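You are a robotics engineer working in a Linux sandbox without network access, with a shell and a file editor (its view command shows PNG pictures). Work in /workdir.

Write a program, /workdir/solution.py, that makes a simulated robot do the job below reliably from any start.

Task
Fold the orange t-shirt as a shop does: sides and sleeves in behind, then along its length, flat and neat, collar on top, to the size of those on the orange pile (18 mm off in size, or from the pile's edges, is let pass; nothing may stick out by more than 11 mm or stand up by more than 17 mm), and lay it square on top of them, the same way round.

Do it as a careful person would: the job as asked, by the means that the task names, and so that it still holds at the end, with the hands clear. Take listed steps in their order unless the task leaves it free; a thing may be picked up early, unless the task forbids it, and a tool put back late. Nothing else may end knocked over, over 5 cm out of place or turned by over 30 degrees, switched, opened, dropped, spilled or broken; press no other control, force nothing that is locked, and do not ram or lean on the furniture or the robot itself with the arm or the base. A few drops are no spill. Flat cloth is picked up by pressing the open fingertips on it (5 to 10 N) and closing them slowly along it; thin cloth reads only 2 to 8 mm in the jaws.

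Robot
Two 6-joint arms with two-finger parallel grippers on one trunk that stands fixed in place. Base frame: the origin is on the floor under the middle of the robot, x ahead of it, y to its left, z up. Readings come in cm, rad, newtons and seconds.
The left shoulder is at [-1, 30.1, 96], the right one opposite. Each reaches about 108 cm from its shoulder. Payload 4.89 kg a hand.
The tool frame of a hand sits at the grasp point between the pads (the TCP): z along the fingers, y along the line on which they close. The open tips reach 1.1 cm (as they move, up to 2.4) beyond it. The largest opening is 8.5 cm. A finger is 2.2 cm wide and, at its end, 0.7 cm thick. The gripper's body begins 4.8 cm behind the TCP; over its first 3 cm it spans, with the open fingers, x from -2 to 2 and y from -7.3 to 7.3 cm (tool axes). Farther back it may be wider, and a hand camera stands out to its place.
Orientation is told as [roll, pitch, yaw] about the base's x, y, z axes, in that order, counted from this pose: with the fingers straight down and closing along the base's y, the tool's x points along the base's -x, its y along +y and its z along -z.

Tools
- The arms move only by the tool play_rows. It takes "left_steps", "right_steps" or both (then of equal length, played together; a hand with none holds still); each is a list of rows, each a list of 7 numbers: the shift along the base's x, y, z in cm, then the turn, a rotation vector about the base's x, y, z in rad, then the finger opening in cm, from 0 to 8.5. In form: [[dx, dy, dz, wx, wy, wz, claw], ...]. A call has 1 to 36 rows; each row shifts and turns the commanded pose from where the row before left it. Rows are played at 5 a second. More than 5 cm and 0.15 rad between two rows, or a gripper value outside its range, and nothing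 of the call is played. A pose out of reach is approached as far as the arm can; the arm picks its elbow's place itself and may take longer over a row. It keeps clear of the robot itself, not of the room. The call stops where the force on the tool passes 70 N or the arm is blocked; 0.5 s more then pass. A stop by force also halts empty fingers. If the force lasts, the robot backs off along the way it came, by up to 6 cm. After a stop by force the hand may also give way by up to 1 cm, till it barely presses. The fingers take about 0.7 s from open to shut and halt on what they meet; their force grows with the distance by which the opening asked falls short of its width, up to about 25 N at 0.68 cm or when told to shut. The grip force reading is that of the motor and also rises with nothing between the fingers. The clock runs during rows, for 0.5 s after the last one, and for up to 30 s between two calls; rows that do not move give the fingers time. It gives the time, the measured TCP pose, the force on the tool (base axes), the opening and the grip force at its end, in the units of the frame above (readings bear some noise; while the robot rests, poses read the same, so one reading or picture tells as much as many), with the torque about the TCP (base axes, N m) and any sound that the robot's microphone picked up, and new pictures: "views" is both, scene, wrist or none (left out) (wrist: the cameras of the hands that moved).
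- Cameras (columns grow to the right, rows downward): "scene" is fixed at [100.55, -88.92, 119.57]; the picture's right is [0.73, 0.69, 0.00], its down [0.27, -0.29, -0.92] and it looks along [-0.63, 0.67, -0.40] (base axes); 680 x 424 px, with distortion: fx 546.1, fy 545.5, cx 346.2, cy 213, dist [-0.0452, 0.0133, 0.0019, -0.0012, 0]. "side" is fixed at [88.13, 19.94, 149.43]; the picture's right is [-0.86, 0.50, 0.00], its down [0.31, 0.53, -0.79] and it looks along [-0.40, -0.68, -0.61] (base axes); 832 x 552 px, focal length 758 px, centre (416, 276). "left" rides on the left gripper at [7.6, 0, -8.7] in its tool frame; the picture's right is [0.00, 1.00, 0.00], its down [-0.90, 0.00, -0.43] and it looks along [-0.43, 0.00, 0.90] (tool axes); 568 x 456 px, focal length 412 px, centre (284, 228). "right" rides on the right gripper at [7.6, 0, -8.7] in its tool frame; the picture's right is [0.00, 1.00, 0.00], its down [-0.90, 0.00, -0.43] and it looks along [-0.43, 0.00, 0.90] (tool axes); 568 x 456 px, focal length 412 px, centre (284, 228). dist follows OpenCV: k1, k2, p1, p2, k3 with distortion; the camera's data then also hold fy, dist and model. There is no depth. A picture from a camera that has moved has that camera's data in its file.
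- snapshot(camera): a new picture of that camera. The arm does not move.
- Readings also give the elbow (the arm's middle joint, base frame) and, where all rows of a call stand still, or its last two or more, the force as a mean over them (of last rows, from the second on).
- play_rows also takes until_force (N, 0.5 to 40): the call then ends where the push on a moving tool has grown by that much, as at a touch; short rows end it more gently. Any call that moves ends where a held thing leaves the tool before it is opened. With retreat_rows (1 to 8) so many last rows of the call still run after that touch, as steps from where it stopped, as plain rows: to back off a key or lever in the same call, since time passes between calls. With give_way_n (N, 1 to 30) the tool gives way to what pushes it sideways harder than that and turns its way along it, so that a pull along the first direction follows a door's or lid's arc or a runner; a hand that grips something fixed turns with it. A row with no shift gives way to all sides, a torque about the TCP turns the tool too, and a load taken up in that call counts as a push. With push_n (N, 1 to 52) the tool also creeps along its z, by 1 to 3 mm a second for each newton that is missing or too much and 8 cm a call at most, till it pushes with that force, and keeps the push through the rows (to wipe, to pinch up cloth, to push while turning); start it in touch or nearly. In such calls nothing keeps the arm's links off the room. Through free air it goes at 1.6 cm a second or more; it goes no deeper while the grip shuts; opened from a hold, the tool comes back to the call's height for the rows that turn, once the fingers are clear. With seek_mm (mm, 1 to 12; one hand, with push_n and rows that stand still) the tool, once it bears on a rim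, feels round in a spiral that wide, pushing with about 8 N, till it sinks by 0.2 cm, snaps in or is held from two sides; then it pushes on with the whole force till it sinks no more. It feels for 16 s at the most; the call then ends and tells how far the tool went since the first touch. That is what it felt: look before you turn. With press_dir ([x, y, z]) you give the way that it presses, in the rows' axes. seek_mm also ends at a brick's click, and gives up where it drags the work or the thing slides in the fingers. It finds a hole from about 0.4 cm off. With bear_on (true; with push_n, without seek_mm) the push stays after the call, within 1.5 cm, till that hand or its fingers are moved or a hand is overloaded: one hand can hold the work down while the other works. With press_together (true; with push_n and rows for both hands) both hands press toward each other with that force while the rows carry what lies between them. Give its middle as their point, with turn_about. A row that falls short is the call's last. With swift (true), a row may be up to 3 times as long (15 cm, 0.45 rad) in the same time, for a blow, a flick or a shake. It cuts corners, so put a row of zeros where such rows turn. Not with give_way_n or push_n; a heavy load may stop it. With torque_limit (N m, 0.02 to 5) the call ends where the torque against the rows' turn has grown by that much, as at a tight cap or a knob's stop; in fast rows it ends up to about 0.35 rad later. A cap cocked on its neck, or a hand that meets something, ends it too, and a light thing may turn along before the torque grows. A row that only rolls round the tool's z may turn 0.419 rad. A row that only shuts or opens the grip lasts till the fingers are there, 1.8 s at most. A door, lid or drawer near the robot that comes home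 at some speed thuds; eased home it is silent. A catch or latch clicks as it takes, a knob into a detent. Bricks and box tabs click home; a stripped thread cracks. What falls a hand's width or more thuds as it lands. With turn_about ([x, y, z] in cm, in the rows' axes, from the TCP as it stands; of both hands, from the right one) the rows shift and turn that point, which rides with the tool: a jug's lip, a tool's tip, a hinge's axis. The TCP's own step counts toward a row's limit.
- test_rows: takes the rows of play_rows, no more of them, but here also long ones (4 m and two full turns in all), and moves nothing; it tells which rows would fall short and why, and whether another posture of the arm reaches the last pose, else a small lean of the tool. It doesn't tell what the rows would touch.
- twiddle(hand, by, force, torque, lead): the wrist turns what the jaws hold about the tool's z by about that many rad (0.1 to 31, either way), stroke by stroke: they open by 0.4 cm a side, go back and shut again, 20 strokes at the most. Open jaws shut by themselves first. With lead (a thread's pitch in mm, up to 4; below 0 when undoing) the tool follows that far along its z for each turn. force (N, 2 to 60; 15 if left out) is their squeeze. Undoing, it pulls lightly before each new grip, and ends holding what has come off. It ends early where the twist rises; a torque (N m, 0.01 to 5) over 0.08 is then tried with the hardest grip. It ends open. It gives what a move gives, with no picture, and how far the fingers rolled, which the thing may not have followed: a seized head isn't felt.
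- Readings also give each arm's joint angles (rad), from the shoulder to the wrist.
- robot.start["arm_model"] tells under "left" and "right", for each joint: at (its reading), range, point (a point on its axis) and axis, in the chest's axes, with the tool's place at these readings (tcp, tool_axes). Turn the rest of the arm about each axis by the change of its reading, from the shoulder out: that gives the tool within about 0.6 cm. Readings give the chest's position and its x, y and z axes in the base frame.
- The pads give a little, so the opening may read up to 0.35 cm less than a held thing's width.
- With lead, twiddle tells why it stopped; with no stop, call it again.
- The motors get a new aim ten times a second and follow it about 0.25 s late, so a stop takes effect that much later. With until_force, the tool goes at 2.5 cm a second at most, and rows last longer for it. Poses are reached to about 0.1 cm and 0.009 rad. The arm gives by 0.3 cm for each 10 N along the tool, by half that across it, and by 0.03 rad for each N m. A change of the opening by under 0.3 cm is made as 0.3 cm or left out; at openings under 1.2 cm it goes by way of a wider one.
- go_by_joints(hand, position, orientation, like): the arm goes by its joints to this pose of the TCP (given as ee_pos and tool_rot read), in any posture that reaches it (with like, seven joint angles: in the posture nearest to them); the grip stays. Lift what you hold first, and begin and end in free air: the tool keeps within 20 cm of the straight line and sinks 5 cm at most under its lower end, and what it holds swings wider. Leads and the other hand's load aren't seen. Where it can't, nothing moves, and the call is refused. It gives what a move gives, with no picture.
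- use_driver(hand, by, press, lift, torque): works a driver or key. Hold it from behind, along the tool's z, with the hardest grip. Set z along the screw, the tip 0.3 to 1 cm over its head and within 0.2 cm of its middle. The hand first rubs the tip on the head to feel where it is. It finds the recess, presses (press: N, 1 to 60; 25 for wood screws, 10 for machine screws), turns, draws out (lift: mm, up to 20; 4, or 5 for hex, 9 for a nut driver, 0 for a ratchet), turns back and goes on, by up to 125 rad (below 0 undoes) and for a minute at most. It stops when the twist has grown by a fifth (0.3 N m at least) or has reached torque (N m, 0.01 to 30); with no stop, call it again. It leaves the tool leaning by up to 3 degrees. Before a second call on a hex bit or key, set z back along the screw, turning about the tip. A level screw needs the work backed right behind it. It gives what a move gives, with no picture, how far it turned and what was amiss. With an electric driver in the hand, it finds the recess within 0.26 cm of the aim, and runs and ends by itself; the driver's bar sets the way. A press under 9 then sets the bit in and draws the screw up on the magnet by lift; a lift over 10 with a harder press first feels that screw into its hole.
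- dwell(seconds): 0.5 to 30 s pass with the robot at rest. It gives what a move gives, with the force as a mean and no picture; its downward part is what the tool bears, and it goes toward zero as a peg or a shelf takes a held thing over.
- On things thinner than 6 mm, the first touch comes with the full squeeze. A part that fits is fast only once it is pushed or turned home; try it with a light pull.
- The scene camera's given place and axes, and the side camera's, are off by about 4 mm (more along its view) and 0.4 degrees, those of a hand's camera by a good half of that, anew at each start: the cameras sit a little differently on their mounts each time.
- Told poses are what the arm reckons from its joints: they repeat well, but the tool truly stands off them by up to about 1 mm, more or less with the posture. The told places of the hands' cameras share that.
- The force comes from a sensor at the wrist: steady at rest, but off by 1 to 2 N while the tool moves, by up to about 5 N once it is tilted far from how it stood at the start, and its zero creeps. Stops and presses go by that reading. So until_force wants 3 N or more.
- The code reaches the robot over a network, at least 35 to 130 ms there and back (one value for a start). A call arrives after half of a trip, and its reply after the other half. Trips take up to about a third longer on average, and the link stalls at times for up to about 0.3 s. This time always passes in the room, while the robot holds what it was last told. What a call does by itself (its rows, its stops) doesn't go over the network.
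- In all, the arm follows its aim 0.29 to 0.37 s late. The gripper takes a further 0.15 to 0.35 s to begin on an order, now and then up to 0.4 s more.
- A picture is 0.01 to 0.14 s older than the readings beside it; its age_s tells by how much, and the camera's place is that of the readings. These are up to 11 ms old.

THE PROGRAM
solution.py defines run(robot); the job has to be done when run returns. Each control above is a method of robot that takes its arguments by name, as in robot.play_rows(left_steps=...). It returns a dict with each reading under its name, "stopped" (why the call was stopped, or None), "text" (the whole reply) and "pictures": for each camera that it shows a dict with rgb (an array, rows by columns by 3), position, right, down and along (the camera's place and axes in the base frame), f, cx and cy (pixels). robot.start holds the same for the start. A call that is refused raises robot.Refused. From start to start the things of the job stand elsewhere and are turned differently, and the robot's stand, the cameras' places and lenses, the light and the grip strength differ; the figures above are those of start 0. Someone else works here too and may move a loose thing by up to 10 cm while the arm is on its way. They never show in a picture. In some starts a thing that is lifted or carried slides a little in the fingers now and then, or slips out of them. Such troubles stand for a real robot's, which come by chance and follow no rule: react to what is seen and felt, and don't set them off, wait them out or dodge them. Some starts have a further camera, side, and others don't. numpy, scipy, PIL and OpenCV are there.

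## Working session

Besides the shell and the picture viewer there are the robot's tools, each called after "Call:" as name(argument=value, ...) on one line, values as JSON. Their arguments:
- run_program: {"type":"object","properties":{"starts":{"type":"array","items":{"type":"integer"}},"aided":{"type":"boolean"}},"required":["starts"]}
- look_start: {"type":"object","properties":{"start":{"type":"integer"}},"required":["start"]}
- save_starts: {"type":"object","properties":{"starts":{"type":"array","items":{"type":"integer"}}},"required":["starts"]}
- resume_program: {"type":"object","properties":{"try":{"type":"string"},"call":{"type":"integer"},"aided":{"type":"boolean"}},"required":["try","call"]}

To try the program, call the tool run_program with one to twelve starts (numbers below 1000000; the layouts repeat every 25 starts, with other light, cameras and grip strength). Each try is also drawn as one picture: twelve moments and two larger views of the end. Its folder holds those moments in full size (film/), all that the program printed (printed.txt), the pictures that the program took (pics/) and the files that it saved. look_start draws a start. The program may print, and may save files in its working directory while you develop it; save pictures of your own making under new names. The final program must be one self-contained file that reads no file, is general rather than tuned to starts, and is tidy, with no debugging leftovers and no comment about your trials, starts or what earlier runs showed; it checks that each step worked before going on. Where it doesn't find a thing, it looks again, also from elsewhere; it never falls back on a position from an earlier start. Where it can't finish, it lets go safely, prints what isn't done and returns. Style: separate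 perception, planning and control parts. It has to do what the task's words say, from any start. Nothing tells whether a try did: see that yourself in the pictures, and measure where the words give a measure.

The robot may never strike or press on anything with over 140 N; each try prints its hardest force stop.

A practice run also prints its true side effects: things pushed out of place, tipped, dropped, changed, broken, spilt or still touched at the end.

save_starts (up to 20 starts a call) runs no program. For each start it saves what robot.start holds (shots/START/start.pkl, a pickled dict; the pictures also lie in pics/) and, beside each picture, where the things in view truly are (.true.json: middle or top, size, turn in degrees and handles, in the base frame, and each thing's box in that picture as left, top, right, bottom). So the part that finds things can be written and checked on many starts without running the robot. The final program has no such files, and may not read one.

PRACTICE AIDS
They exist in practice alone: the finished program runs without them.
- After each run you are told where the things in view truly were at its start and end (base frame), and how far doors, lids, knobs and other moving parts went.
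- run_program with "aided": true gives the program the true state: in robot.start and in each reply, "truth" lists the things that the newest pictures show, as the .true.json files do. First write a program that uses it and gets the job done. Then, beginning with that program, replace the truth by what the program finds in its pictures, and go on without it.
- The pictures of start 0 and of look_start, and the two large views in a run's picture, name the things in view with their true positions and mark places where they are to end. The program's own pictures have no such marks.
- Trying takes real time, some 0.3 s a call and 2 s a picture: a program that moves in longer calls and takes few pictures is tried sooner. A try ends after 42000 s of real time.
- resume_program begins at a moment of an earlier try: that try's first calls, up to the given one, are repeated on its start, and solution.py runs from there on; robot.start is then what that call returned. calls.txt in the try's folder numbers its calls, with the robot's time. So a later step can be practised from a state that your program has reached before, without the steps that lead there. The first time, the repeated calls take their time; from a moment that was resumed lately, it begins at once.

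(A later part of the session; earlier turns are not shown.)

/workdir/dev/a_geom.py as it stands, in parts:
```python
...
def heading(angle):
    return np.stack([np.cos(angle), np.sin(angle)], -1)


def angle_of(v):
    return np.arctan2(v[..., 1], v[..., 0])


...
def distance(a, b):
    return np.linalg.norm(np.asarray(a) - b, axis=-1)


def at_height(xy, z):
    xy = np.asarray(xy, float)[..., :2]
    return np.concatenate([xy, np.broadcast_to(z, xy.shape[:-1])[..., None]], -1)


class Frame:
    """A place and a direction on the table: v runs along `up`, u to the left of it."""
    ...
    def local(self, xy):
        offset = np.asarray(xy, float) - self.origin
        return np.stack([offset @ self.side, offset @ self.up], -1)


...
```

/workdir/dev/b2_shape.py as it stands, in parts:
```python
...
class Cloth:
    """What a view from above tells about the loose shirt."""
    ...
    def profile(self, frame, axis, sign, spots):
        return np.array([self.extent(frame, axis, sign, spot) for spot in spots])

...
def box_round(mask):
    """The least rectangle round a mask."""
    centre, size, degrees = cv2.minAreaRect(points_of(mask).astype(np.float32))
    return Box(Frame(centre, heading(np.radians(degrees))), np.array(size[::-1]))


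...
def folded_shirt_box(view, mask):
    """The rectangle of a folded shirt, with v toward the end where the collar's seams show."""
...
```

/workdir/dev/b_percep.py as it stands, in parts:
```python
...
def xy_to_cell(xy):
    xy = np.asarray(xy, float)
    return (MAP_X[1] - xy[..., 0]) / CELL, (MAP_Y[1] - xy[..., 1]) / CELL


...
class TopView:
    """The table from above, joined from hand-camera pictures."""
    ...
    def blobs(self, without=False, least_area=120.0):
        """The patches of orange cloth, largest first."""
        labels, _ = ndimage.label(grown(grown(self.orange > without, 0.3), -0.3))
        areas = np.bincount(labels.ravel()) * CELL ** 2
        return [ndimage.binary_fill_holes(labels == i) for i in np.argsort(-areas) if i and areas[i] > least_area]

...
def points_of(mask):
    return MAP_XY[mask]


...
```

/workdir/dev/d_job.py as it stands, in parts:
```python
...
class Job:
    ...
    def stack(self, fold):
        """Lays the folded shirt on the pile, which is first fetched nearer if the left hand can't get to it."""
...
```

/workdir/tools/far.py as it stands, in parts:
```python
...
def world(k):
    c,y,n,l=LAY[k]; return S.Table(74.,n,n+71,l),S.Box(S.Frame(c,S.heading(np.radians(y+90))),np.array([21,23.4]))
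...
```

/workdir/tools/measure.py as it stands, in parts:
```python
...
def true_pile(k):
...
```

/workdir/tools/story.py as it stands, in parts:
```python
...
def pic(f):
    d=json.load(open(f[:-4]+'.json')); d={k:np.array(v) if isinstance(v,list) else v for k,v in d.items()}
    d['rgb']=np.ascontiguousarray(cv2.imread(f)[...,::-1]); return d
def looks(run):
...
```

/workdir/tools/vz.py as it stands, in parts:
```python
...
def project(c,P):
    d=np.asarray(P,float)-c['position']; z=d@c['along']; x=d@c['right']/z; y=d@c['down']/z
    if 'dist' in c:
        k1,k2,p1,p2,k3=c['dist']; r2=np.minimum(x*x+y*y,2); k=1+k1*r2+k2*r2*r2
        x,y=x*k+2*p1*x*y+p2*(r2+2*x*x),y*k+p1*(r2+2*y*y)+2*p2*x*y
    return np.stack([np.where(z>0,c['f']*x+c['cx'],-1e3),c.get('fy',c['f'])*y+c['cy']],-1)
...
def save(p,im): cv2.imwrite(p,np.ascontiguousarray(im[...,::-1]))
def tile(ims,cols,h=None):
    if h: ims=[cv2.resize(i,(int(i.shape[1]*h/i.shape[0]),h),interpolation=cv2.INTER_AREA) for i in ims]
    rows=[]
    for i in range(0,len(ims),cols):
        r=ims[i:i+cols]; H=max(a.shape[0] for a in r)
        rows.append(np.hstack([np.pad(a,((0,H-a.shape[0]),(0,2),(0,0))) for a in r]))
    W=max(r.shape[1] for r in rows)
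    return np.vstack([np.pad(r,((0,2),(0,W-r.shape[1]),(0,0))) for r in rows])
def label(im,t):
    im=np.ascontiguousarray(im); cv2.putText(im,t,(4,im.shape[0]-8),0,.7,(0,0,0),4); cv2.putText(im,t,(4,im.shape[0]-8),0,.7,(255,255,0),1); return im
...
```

View /workdir/view/m.jpg

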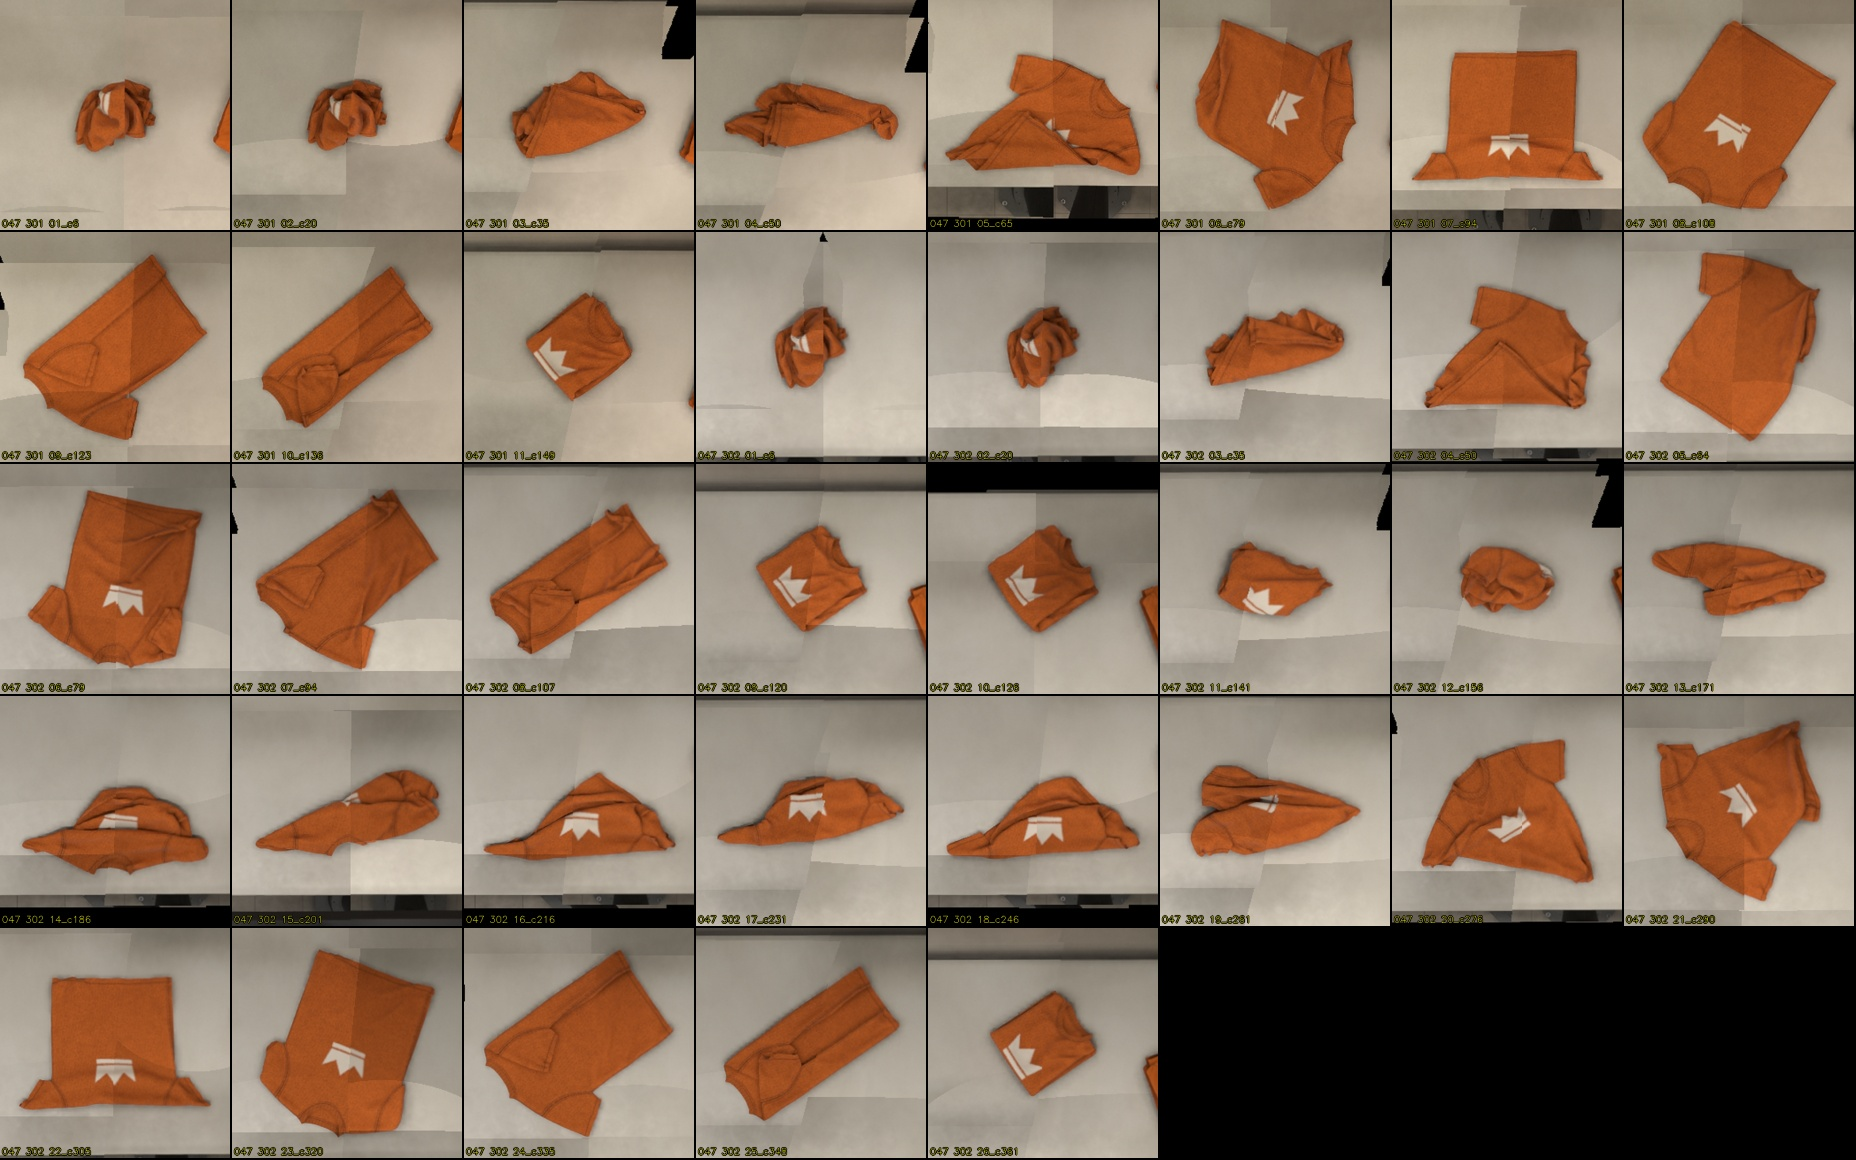

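```bash
cd /workdir && cat > /tmp/forces.py <<'EOF'
import glob,re,sys,numpy as np,collections
by=collections.defaultdict(list)
for f in sorted(glob.glob(sys.argv[1])):
    mv=None; prev=''
    for l in open(f):
        if l.startswith('MOVE'): mv=l.split('{')[0][5:].strip()
        if not l.startswith('#') or 'snap' in l: continue
        F=[np.linalg.norm(eval(x)) for x in re.findall(r'F(\[[^\]]*\])',l)]
        kind='press' if 'push_n' in l else 'touch' if 'until_force' in l else 'shut' if 'push_n' in prev else 'other'
        by[(mv,kind)]+=F
        if max(F)>40 or re.search(r'70|blocked',l.split(' L[')[0].split(' R[')[0].split('n=')[1][2:]): print(f[5:18],mv,kind,l[:330].strip())
        prev=l
for k,v in sorted(by.items(),key=lambda kv:-max(kv[1]))[:14]: print(k,len(v),np.percentile(v,[50,90,100]).round(1))
EOF
python3 /tmp/forces.py 'runs/04[0-6]_start*/log.txt'
```

```text
041_start232/ cuffs shut #143 [2925s] t=314.5 n=4  stopped in row 3 (left hand): the force on the tool passed its limit at 70 N (the readings are from after the stop); the commanded pose is now the measured one L[29.6,58.9,76.4] [-0.0,-0.0,-1.05] F[0.4,-0.5,0.8] o0.37 g27.6 R[61.4,21.6,76.7] [0.0,-0.0,2.41] F[0.1,-0.2,1.9] o0.39 g10.5
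041_start237/ hem other #284 [4449s] t=522.5 n=7  stopped in row 1 (left hand): the arm was blocked (upper arm on the other arm); the commanded pose is now the measured one L[76.2,60.8,100.4] [0.01,0.05,0.22] F[0.6,0.0,0.3] o3.25 g0.1 R[52.0,37.5,100.3] [0.12,-0.49,0.39] F[0.3,0.1,-1.1] o3.32 g0.1 left hand out of reach, approached as far as the arm ca
041_start237/ hem other #339 [4814s] t=588.9 n=7  stopped in row 1 (left hand): the arm was blocked (arm near the other arm); the commanded pose is now the measured one L[75.5,59.7,102.1] [0.01,0.05,0.3] F[0.8,0.1,0.3] o3.32 g0.1 R[53.0,34.7,100.1] [0.05,-0.42,0.22] F[0.5,0.9,-0.2] o4.64 g0.1 left hand out of reach, approached as far as the arm can: ro
041_start262/ hem other #368 [6364s] t=790.3 n=16  stopped in row 12 (left hand): the arm was blocked (arm near the other arm); the commanded pose is now the measured one L[76.3,60.5,100.0] [0.03,0.02,0.88] F[0.2,2.0,-1.0] o4.64 g0.0 R[53.0,37.3,99.2] [0.08,-0.38,0.42] F[1.3,0.3,0.0] o3.28 g0.0 left hand out of reach, approached as far as the arm can:
042_start282/ stack shut #158 [4376s] t=360.1 n=5  stopped in row 5 (left hand): the arm was blocked; the commanded pose is now the measured one L[82.6,15.2,77.0] [-0.29,-0.18,-2.44] F[-0.5,0.7,5.0] o0.68 g28.7 R[69.5,4.4,77.1] [0.29,-0.17,0.66] F[0.0,0.3,4.3] o0.83 g7.9
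('unstack', 'other') 146 [ 1.1  7.4 19.9]
('stack', 'press') 88 [ 7.7 10.  15.5]
('hem', 'press') 376 [ 5.8  7.2 13.1]
('hem', 'shut') 376 [ 4.6  6.1 12. ]
('string', 'other') 1211 [ 0.8  1.6 12. ]
('stack', 'shut') 86 [ 6.9  9.2 10.5]
('crease', 'press') 130 [ 6.1  8.2 10. ]
('ends', 'shut') 184 [4.6 6.6 9.8]
('ends', 'press') 196 [5.8 7.7 9.7]
('length fold', 'press') 140 [5.  7.4 9.6]
('drawing', 'press') 24 [5.5 7.  9. ]
('cuffs', 'press') 116 [6.  7.5 8.9]
('cuffs', 'shut') 116 [4.6 6.4 8.8]
('side', 'press') 100 [6.  7.3 8.8]
```

```bash
cd /workdir && for s in 300 303 304 305 306 307 308 309 310 312; do python3 tools/story.py runs/047_start$s > runs/047_start$s/story.txt; done; grep pile runs/047_start{304,312,307,309}/story.txt | cut -c1-150; cat > tools/piles.py <<'EOF'
import sys; sys.path.insert(0,'tools')
from story import *
import measure_lib as M
ims=[]
for run in sys.argv[2:]:
    n=int(run.split('start')[1]); c,yaw=M.true_pile(n%25); F=S.Frame(c,S.heading(np.radians(yaw+90))); ax=np.arange(-16,16,.125); xy=F.world(np.stack(np.meshgrid(-ax,-ax),-1))
    L=list(looks(run))
    for i,(call,fs,d) in enumerate(L):
        if len(fs)==4 and i>2 and any(len(x[1])==1 for x in L[i+1:i+4]):
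            v=S.TopView([pic(f) for f in fs],75.2); b=v.blobs(S.distance(S.MAP_XY,c)<16)[0]; bx=S.box_round(b); sc=1 if bx.size.max()<32 else 1.7
            r,cc=S.xy_to_cell(bx.frame.world(sc*np.stack(np.meshgrid(-ax,-ax),-1)))
            ims.append(label(cv2.remap(v.rgb,cc.astype(np.float32),r.astype(np.float32),cv2.INTER_CUBIC),f'{n} c{call} {bx.size.round(1)}'))
        if len(fs)==1 and i>2 and len(L[i-1][1])==1:
            p=pic(fs[0])
            if abs(p['position'][1]-c[1])<1.6 and (len(d)>3 or i==len(L)-1):
                a=cv2.remap(p['rgb'],S.project(p,S.at_height(xy,79.4)),None,cv2.INTER_CUBIC); cv2.rectangle(a,(128-86,128-98),(128+86,128+98),(0,255,255),1)
                ims.append(label(a,f'{n} c{call}'))
save('view/m.jpg',tile(ims,int(sys.argv[1]),256))
EOF
sed -n '1,15p' tools/measure.py > tools/measure_lib.py; python3 tools/piles.py 7 runs/047_start{304,312,307,309,302}
```

```text
runs/047_start304/story.txt:pile 1 call 14 7 [3.4, 5.1, 2.3, 3.4, 3.4, 2.3, 2.2]
runs/047_start304/story.txt:pile 11 call 154 2 [2.8, 2.5]
runs/047_start304/story.txt:pile 11 call 165 10 [5.2, 2.1, 1.4, 2.5, 6.9, 3.3, 3.4, 2.1, 4.8, 3.5]
runs/047_start304/story.txt:pile 11 call 175 9 [1.3, 3.7, 2.7, 1.3, 6.2, 1.9, 2.5, 2.2, 3.3]
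runs/047_start304/story.txt:pile 11 call 185 9 [1.2, 3.8, 2.1, 1.3, 6.1, 1.8, 2.5, 2.2, 3.3]
runs/047_start304/story.txt:pile 11 call 195 9 [1.2, 3.8, 2.4, 1.3, 6.1, 1.8, 2.5, 2.1, 3.4]
runs/047_start304/story.txt:pile 11 call 228 28 [3.4, 2.7, 2.0, 2.2, 2.7, 1.9, 2.2, 2.5, 1.9, 2.2, 2.5, 1.9, 2.1, 2.4, 2.0, 2.3, 2.7, 2.0, 1.5, 2.7, 1
runs/047_start304/story.txt:pile 11 call 237 4 [3.5, 2.3, 1.9, 2.3]
runs/047_start304/story.txt:pile 11 call 246 4 [3.2, 2.4, 2.0, 2.5]
runs/047_start304/story.txt:pile 11 call 262 9 [1.3, 3.7, 2.1, 1.4, 6.2, 1.8, 2.5, 2.1, 3.4]
runs/047_start304/story.txt:pile 11 call 272 9 [1.2, 3.8, 2.4, 1.3, 6.2, 1.7, 2.5, 2.3, 3.5]
runs/047_start304/story.txt:pile 11 call 282 9 [1.3, 3.7, 2.1, 1.4, 6.1, 1.8, 1.9, 2.1, 3.4]
runs/047_start304/story.txt:pile 11 call 315 28 [3.4, 2.7, 1.9, 1.5, 2.7, 1.9, 2.2, 2.5, 2.0, 1.9, 2.5, 1.9, 1.8, 2.4, 2.0, 2.1, 2.7, 1.9, 1.5, 2.7, 2
runs/047_start304/story.txt:pile 11 call 324 4 [3.6, 2.4, 1.9, 2.3]
runs/047_start312/story.txt:pile 1 call 14 7 [3.8, 5.0, 2.2, 3.9, 3.6, 2.0, 2.1]
runs/047_start312/story.txt:pile 15 call 168 2 [4.1, 1.8]
runs/047_start312/story.txt:pile 15 call 179 10 [5.6, 2.1, 1.2, 1.9, 6.3, 3.3, 3.5, 2.0, 4.7, 4.1]
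runs/047_start312/story.txt:pile 15 call 189 9 [1.1, 2.5, 2.0, 1.3, 6.1, 1.6, 2.3, 2.0, 2.3]
runs/047_start312/story.txt:pile 15 call 199 9 [1.1, 2.6, 2.1, 1.2, 6.1, 1.7, 2.5, 2.0, 2.3]
runs/047_start312/story.txt:pile 15 call 234 28 [3.3, 2.6, 1.9, 2.1, 2.6, 1.8, 1.9, 2.5, 2.0, 1.5, 2.4, 1.8, 1.5, 2.5, 1.8, 1.7, 2.6, 1.9, 2.3, 2.7, 2
runs/047_start312/story.txt:pile 15 call 249 10 [3.3, 2.3, 1.9, 1.7, 2.2, 1.9, 1.5, 2.1, 1.9, 2.0]
runs/047_start312/story.txt:pile 15 call 261 7 [3.3, 2.1, 1.9, 1.5, 2.2, 1.9, 2.6]
runs/047_start307/story.txt:pile 1 call 14 7 [3.4, 5.0, 2.3, 3.1, 3.5, 2.1, 1.6]
runs/047_start307/story.txt:pile 14 call 199 2 [1.5, 2.1]
runs/047_start307/story.txt:pile 14 call 210 10 [6.4, 2.1, 1.3, 3.2, 6.6, 3.3, 3.5, 2.1, 4.3, 3.7]
runs/047_start307/story.txt:pile 14 call 220 9 [1.2, 2.5, 2.0, 1.3, 2.2, 1.9, 3.1, 2.1, 2.3]
runs/047_start307/story.txt:pile 14 call 230 9 [1.2, 2.4, 2.1, 1.4, 6.1, 1.9, 2.5, 2.1, 2.3]
runs/047_start307/story.txt:pile 14 call 240 9 [1.2, 2.5, 2.1, 1.3, 6.1, 1.9, 2.3, 2.1, 2.5]
runs/047_start307/story.txt:pile 14 call 256 9 [1.2, 2.5, 2.4, 1.3, 6.1, 1.9, 2.5, 2.1, 2.5]
runs/047_start307/story.txt:pile 14 call 266 9 [1.2, 2.5, 2.3, 1.3, 6.1, 1.9, 2.5, 2.1, 2.3]
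runs/047_start307/story.txt:pile 14 call 276 9 [1.2, 2.5, 2.2, 1.3, 2.3, 1.9, 2.7, 2.1, 2.3]
runs/047_start307/story.txt:pile 14 call 309 28 [3.3, 3.3, 2.1, 1.5, 2.9, 2.1, 1.7, 3.2, 2.1, 1.9, 2.7, 1.9, 1.7, 2.9, 2.0, 2.0, 2.5, 1.9, 1.5, 2.6, 1
runs/047_start307/story.txt:pile 14 call 330 16 [3.4, 2.5, 1.9, 1.5, 2.3, 1.9, 1.7, 2.5, 1.9, 1.7, 2.2, 1.9, 1.9, 2.4, 1.9, 2.5]
runs/047_start307/story.txt:pile 14 call 351 16 [3.3, 2.3, 2.0, 1.5, 2.2, 1.9, 1.7, 2.4, 1.9, 1.7, 2.2, 1.9, 1.7, 2.4, 1.8, 2.4]
runs/047_start307/story.txt:pile 14 call 360 2 [1.2, 1.5]
runs/047_start307/story.txt:pile 22 call 485 2 [2.5, 1.9]
runs/047_start307/story.txt:pile 22 call 496 10 [5.5, 2.1, 1.3, 2.4, 6.5, 3.3, 7.9, 2.1, 4.3, 2.7]
runs/047_start307/story.txt:pile 22 call 531 28 [3.3, 2.7, 1.9, 1.5, 2.5, 1.9, 1.5, 2.3, 1.9, 1.5, 2.5, 1.9, 1.5, 2.4, 1.9, 2.1, 2.6, 1.9, 1.5, 2.6, 1
runs/047_start307/story.txt:pile 22 call 540 4 [3.3, 2.3, 2.0, 2.3]
runs/047_start307/story.txt:pile 22 call 549 4 [3.3, 2.2, 1.9, 2.3]
runs/047_start309/story.txt:pile 1 call 14 7 [3.5, 5.0, 2.4, 3.3, 3.4, 2.1, 1.5]
runs/047_start309/story.txt:pile 9 call 123 2 [2.7, 2.1]
runs/047_start309/story.txt:pile 9 call 140 16 [5.4, 2.2, 1.3, 2.4, 3.6, 2.7, 1.8, 2.2, 1.3, 2.4, 6.3, 3.4, 3.3, 2.1, 4.7, 3.0]
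runs/047_start309/story.txt:pile 9 call 150 9 [1.2, 3.3, 2.5, 1.3, 6.1, 1.7, 2.5, 2.1, 3.0]
runs/047_start309/story.txt:pile 9 call 160 9 [1.3, 3.3, 2.3, 1.3, 2.2, 1.7, 2.7, 2.1, 3.1]
runs/047_start309/story.txt:pile 9 call 170 9 [1.2, 3.3, 2.4, 1.4, 6.1, 1.8, 2.5, 2.1, 2.9]
runs/047_start309/story.txt:pile 9 call 194 19 [3.4, 2.8, 2.1, 1.6, 2.5, 1.9, 1.9, 2.7, 1.9, 1.6, 2.7, 2.0, 1.7, 2.6, 1.9, 1.5, 2.7, 1.9, 2.5]Traceback (most recent call last):
  File "/workdir/tools/piles.py", line 3, in <module>
    import measure_lib as M
  File "/workdir/tools/measure_lib.py", line 15
    def pic(f):
               ^
IndentationError: expected an indented block after function definition on line 15
```

View /workdir/view/m.jpg

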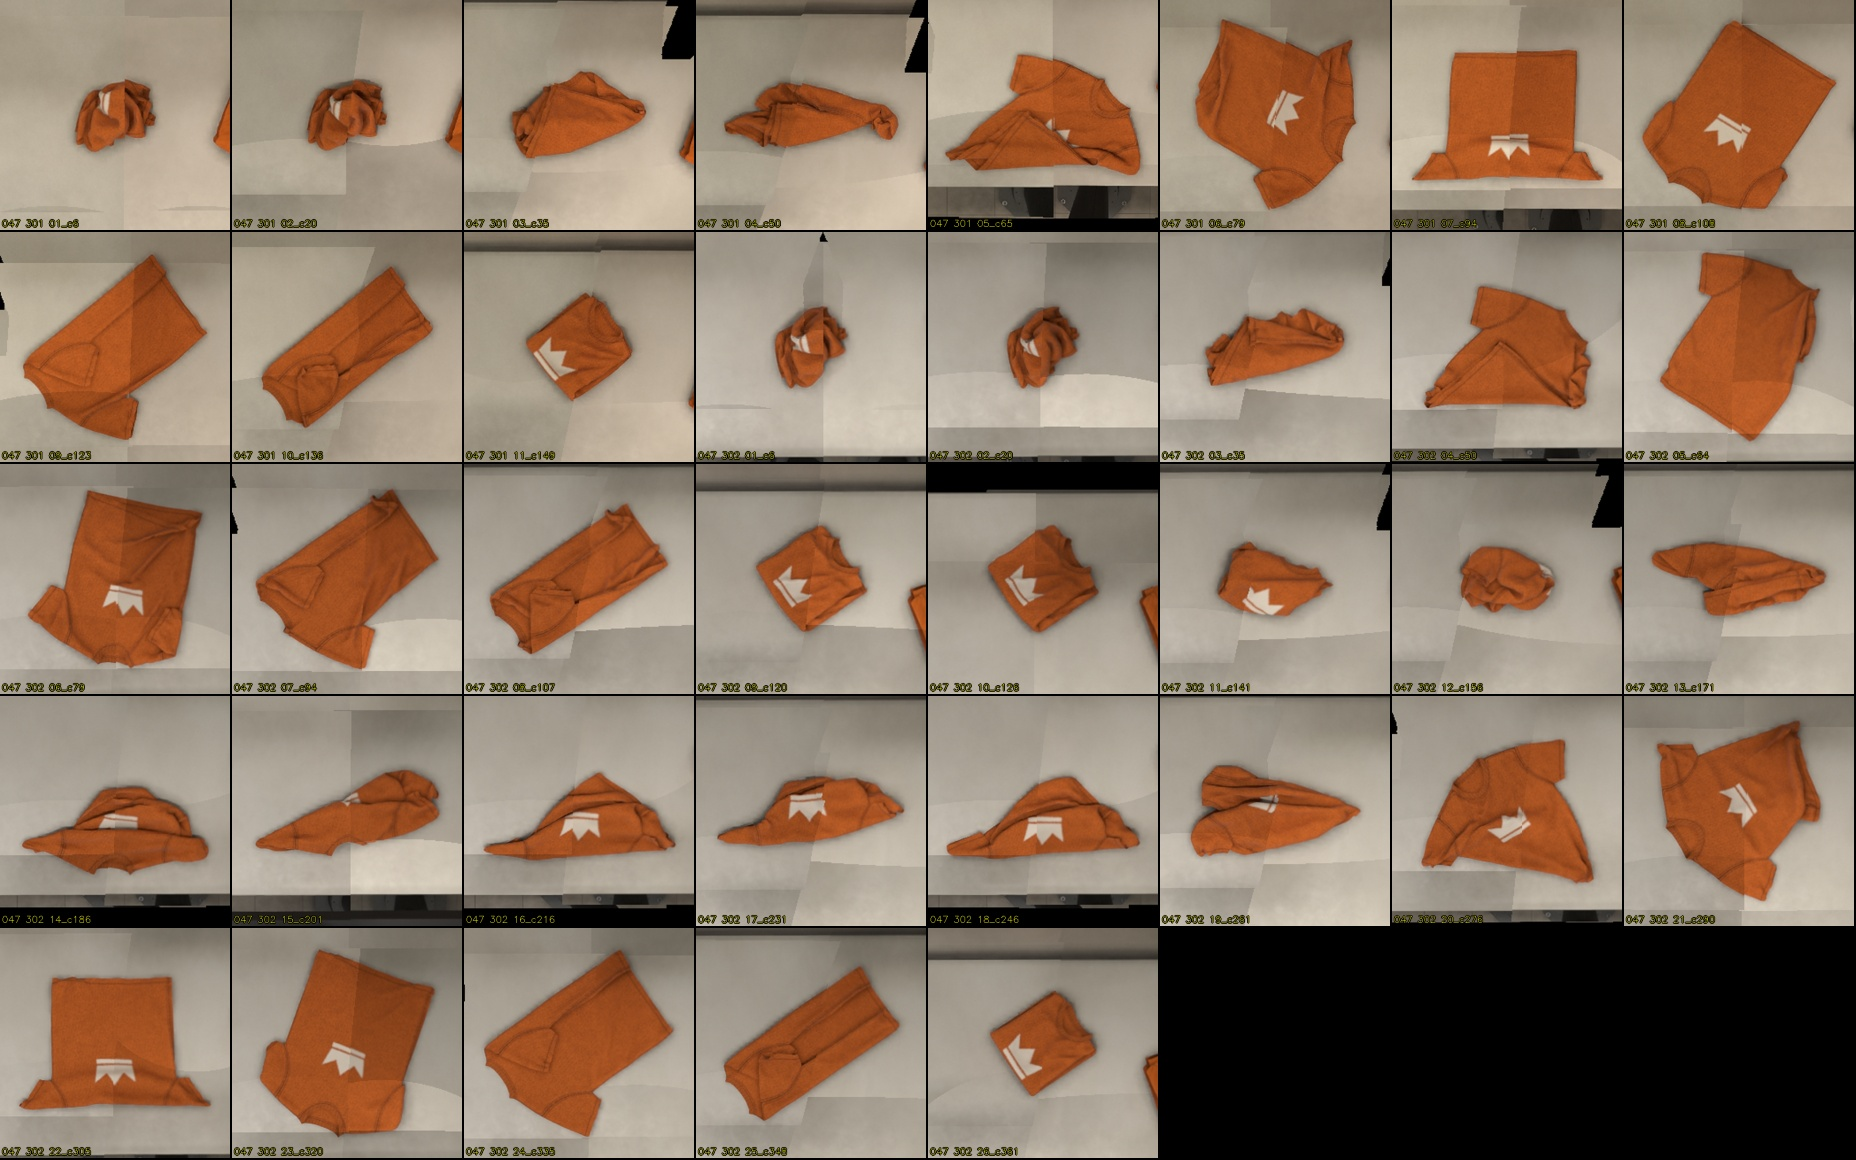

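```bash
cd /workdir && sed -n '1,14p' tools/measure.py > tools/measure_lib.py; python3 tools/piles.py 7 runs/047_start{304,312,307,309,302}
```

```text
(no output)
```

View /workdir/view/m.jpg

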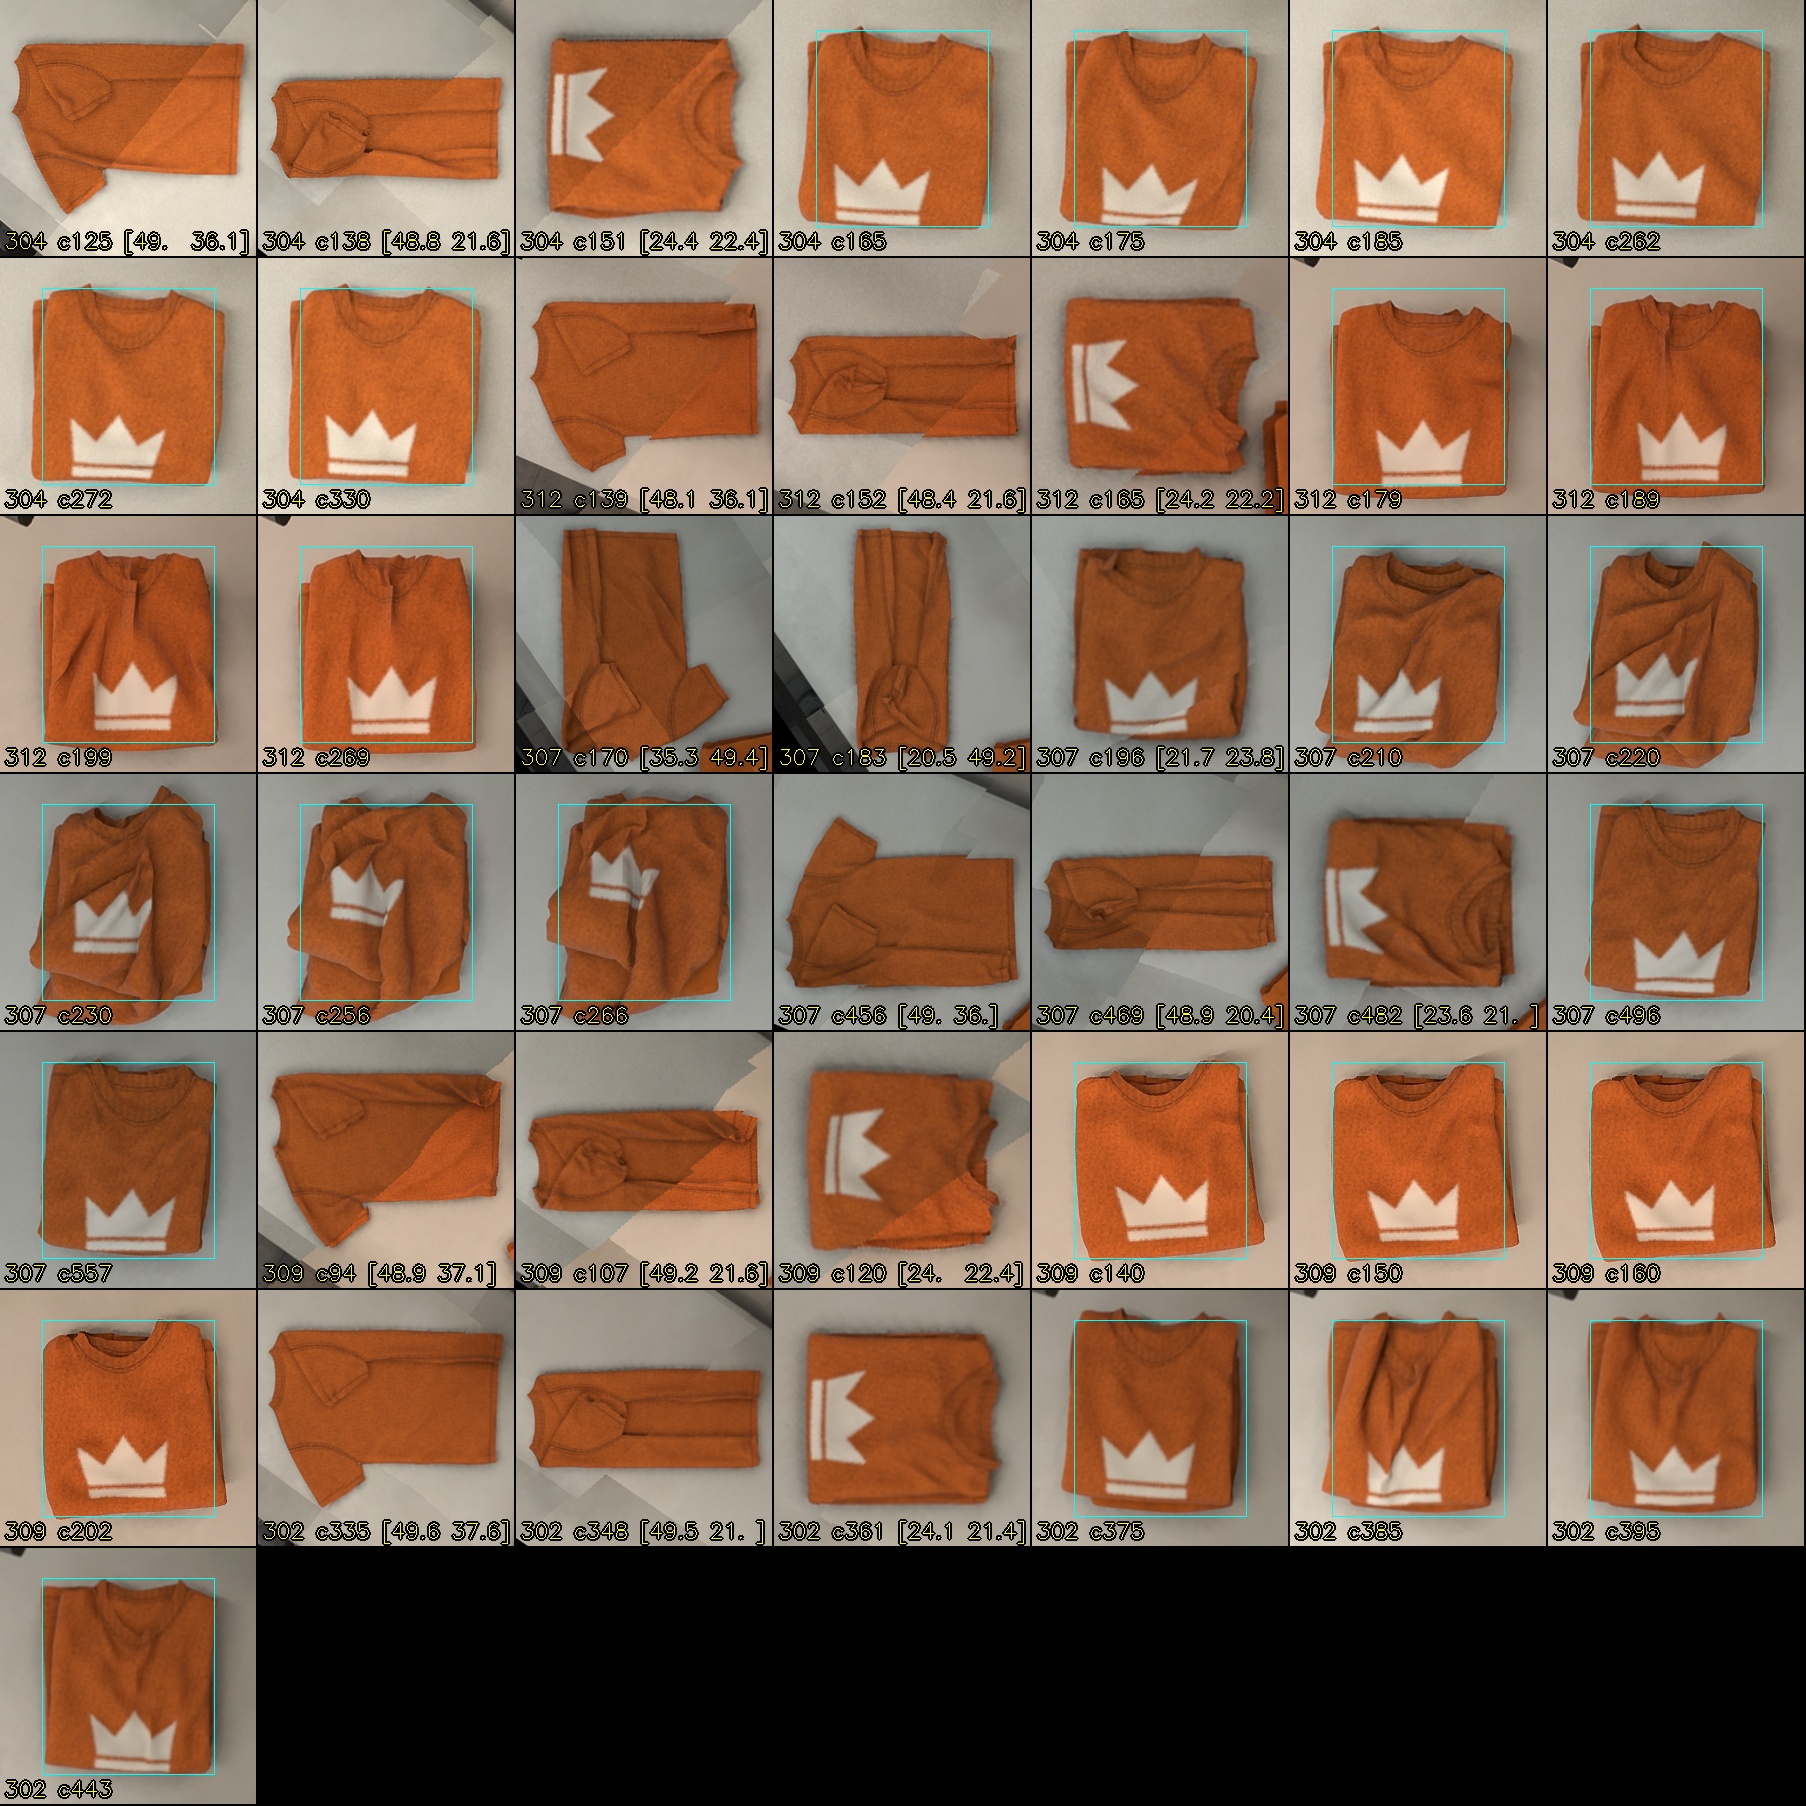

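```bash
cd /workdir && cat > /tmp/pv.py <<'EOF'
import sys; sys.path.insert(0,'tools')
from story import *
import measure_lib as M
ims=[]
low={301:((60,-34.1),-115),302:((56.5,-29.4),-75),304:((50.7,-37.8),-88),312:((81.5,-9.4),-67)}
for run in sorted(glob.glob('runs/047_*')):
    n=int(run.split('start')[1]); c,yaw=M.true_pile(n%25); F=S.Frame(c,S.heading(np.radians(yaw+90))); ax=np.arange(-16,16,.0625); xy=F.world(np.stack(np.meshgrid(-ax,-ax),-1))
    p=pic([x for x in looks(run) if len(x[1])==1][0][1][0])
    v=S.TopView([p],76.9); b=min(v.blobs(),key=lambda b:S.distance(S.points_of(b),c).min()); bx=S.folded_shirt_box(v,b); cl=S.Cloth(v,b); sp=np.arange(-8,8.1,1)
    print(n,F.local(bx.frame.origin).round(2),round(np.degrees(S.angle_of(bx.frame.up))-90-yaw,1),bx.size.round(1),'median edges',[round(np.median(cl.profile(F,a,sg,sp)),1) for a in (0,1) for sg in (1,-1)])
    if n in low:
        a=cv2.remap(p['rgb'],S.project(p,S.at_height(xy,77.3)),None,cv2.INTER_CUBIC)
        for (cc,yy),col in (((c,yaw),(0,255,255)),(low[n],(0,0,255))):
            G=S.Frame(cc,S.heading(np.radians(yy+90))); P=F.local(G.world(np.array([(1,1),(1,-1),(-1,-1),(-1,1)])*(10.75,12.2)))
            cv2.polylines(a,[(256-P*16).round().astype(np.int32)],True,col,1)
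        ims.append(label(a,str(n)))
save('view/m.jpg',tile(ims,4,460))
EOF
python3 /tmp/pv.py
```

```text
300 [-0.08 -0.62] 0.4 [20.9 23.2] median edges [np.float64(10.3), np.float64(-10.4), np.float64(10.7), np.float64(-12.0)]
301 [-0.46  0.09] 0.2 [21.  23.7] median edges [np.float64(9.9), np.float64(-10.7), np.float64(11.6), np.float64(-11.4)]
302 [-0.37 -0.32] 1.4 [20.9 23.4] median edges [np.float64(10.0), np.float64(-10.6), np.float64(11.0), np.float64(-11.7)]
303 [-0.45 -0.05] 0.6 [21.  23.5] median edges [np.float64(9.9), np.float64(-10.7), np.float64(11.5), np.float64(-11.5)]
304 [ 0.31 -0.09] -1.2 [21.2 23.4] median edges [np.float64(10.6), np.float64(-10.1), np.float64(11.3), np.float64(-11.5)]
305 [-0.37  0.06] 0.1 [21.  23.5] median edges [np.float64(10.1), np.float64(-10.7), np.float64(11.5), np.float64(-11.4)]
306 [-0.25 -0.47] 0.1 [21.  23.4] median edges [np.float64(10.1), np.float64(-10.6), np.float64(11.0), np.float64(-11.7)]
307 [-0.46 -0.58] 0.4 [20.7 23.3] median edges [np.float64(9.8), np.float64(-10.6), np.float64(10.9), np.float64(-11.9)]
308 [-0.53 -0.08] 2.0 [20.8 23.5] median edges [np.float64(9.8), np.float64(-10.7), np.float64(11.4), np.float64(-11.7)]
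309 [-0.29  0.03] 0.6 [20.8 23.4] median edges [np.float64(9.9), np.float64(-10.5), np.float64(11.4), np.float64(-11.4)]
310 [-0.2  -0.25] 0.8 [21.1 23.6] median edges [np.float64(10.3), np.float64(-10.6), np.float64(11.3), np.float64(-11.7)]
312 [ 0.23 -0.57] 0.3 [21.2 23.4] median edges [np.float64(10.7), np.float64(-10.2), np.float64(10.8), np.float64(-12.0)]
```

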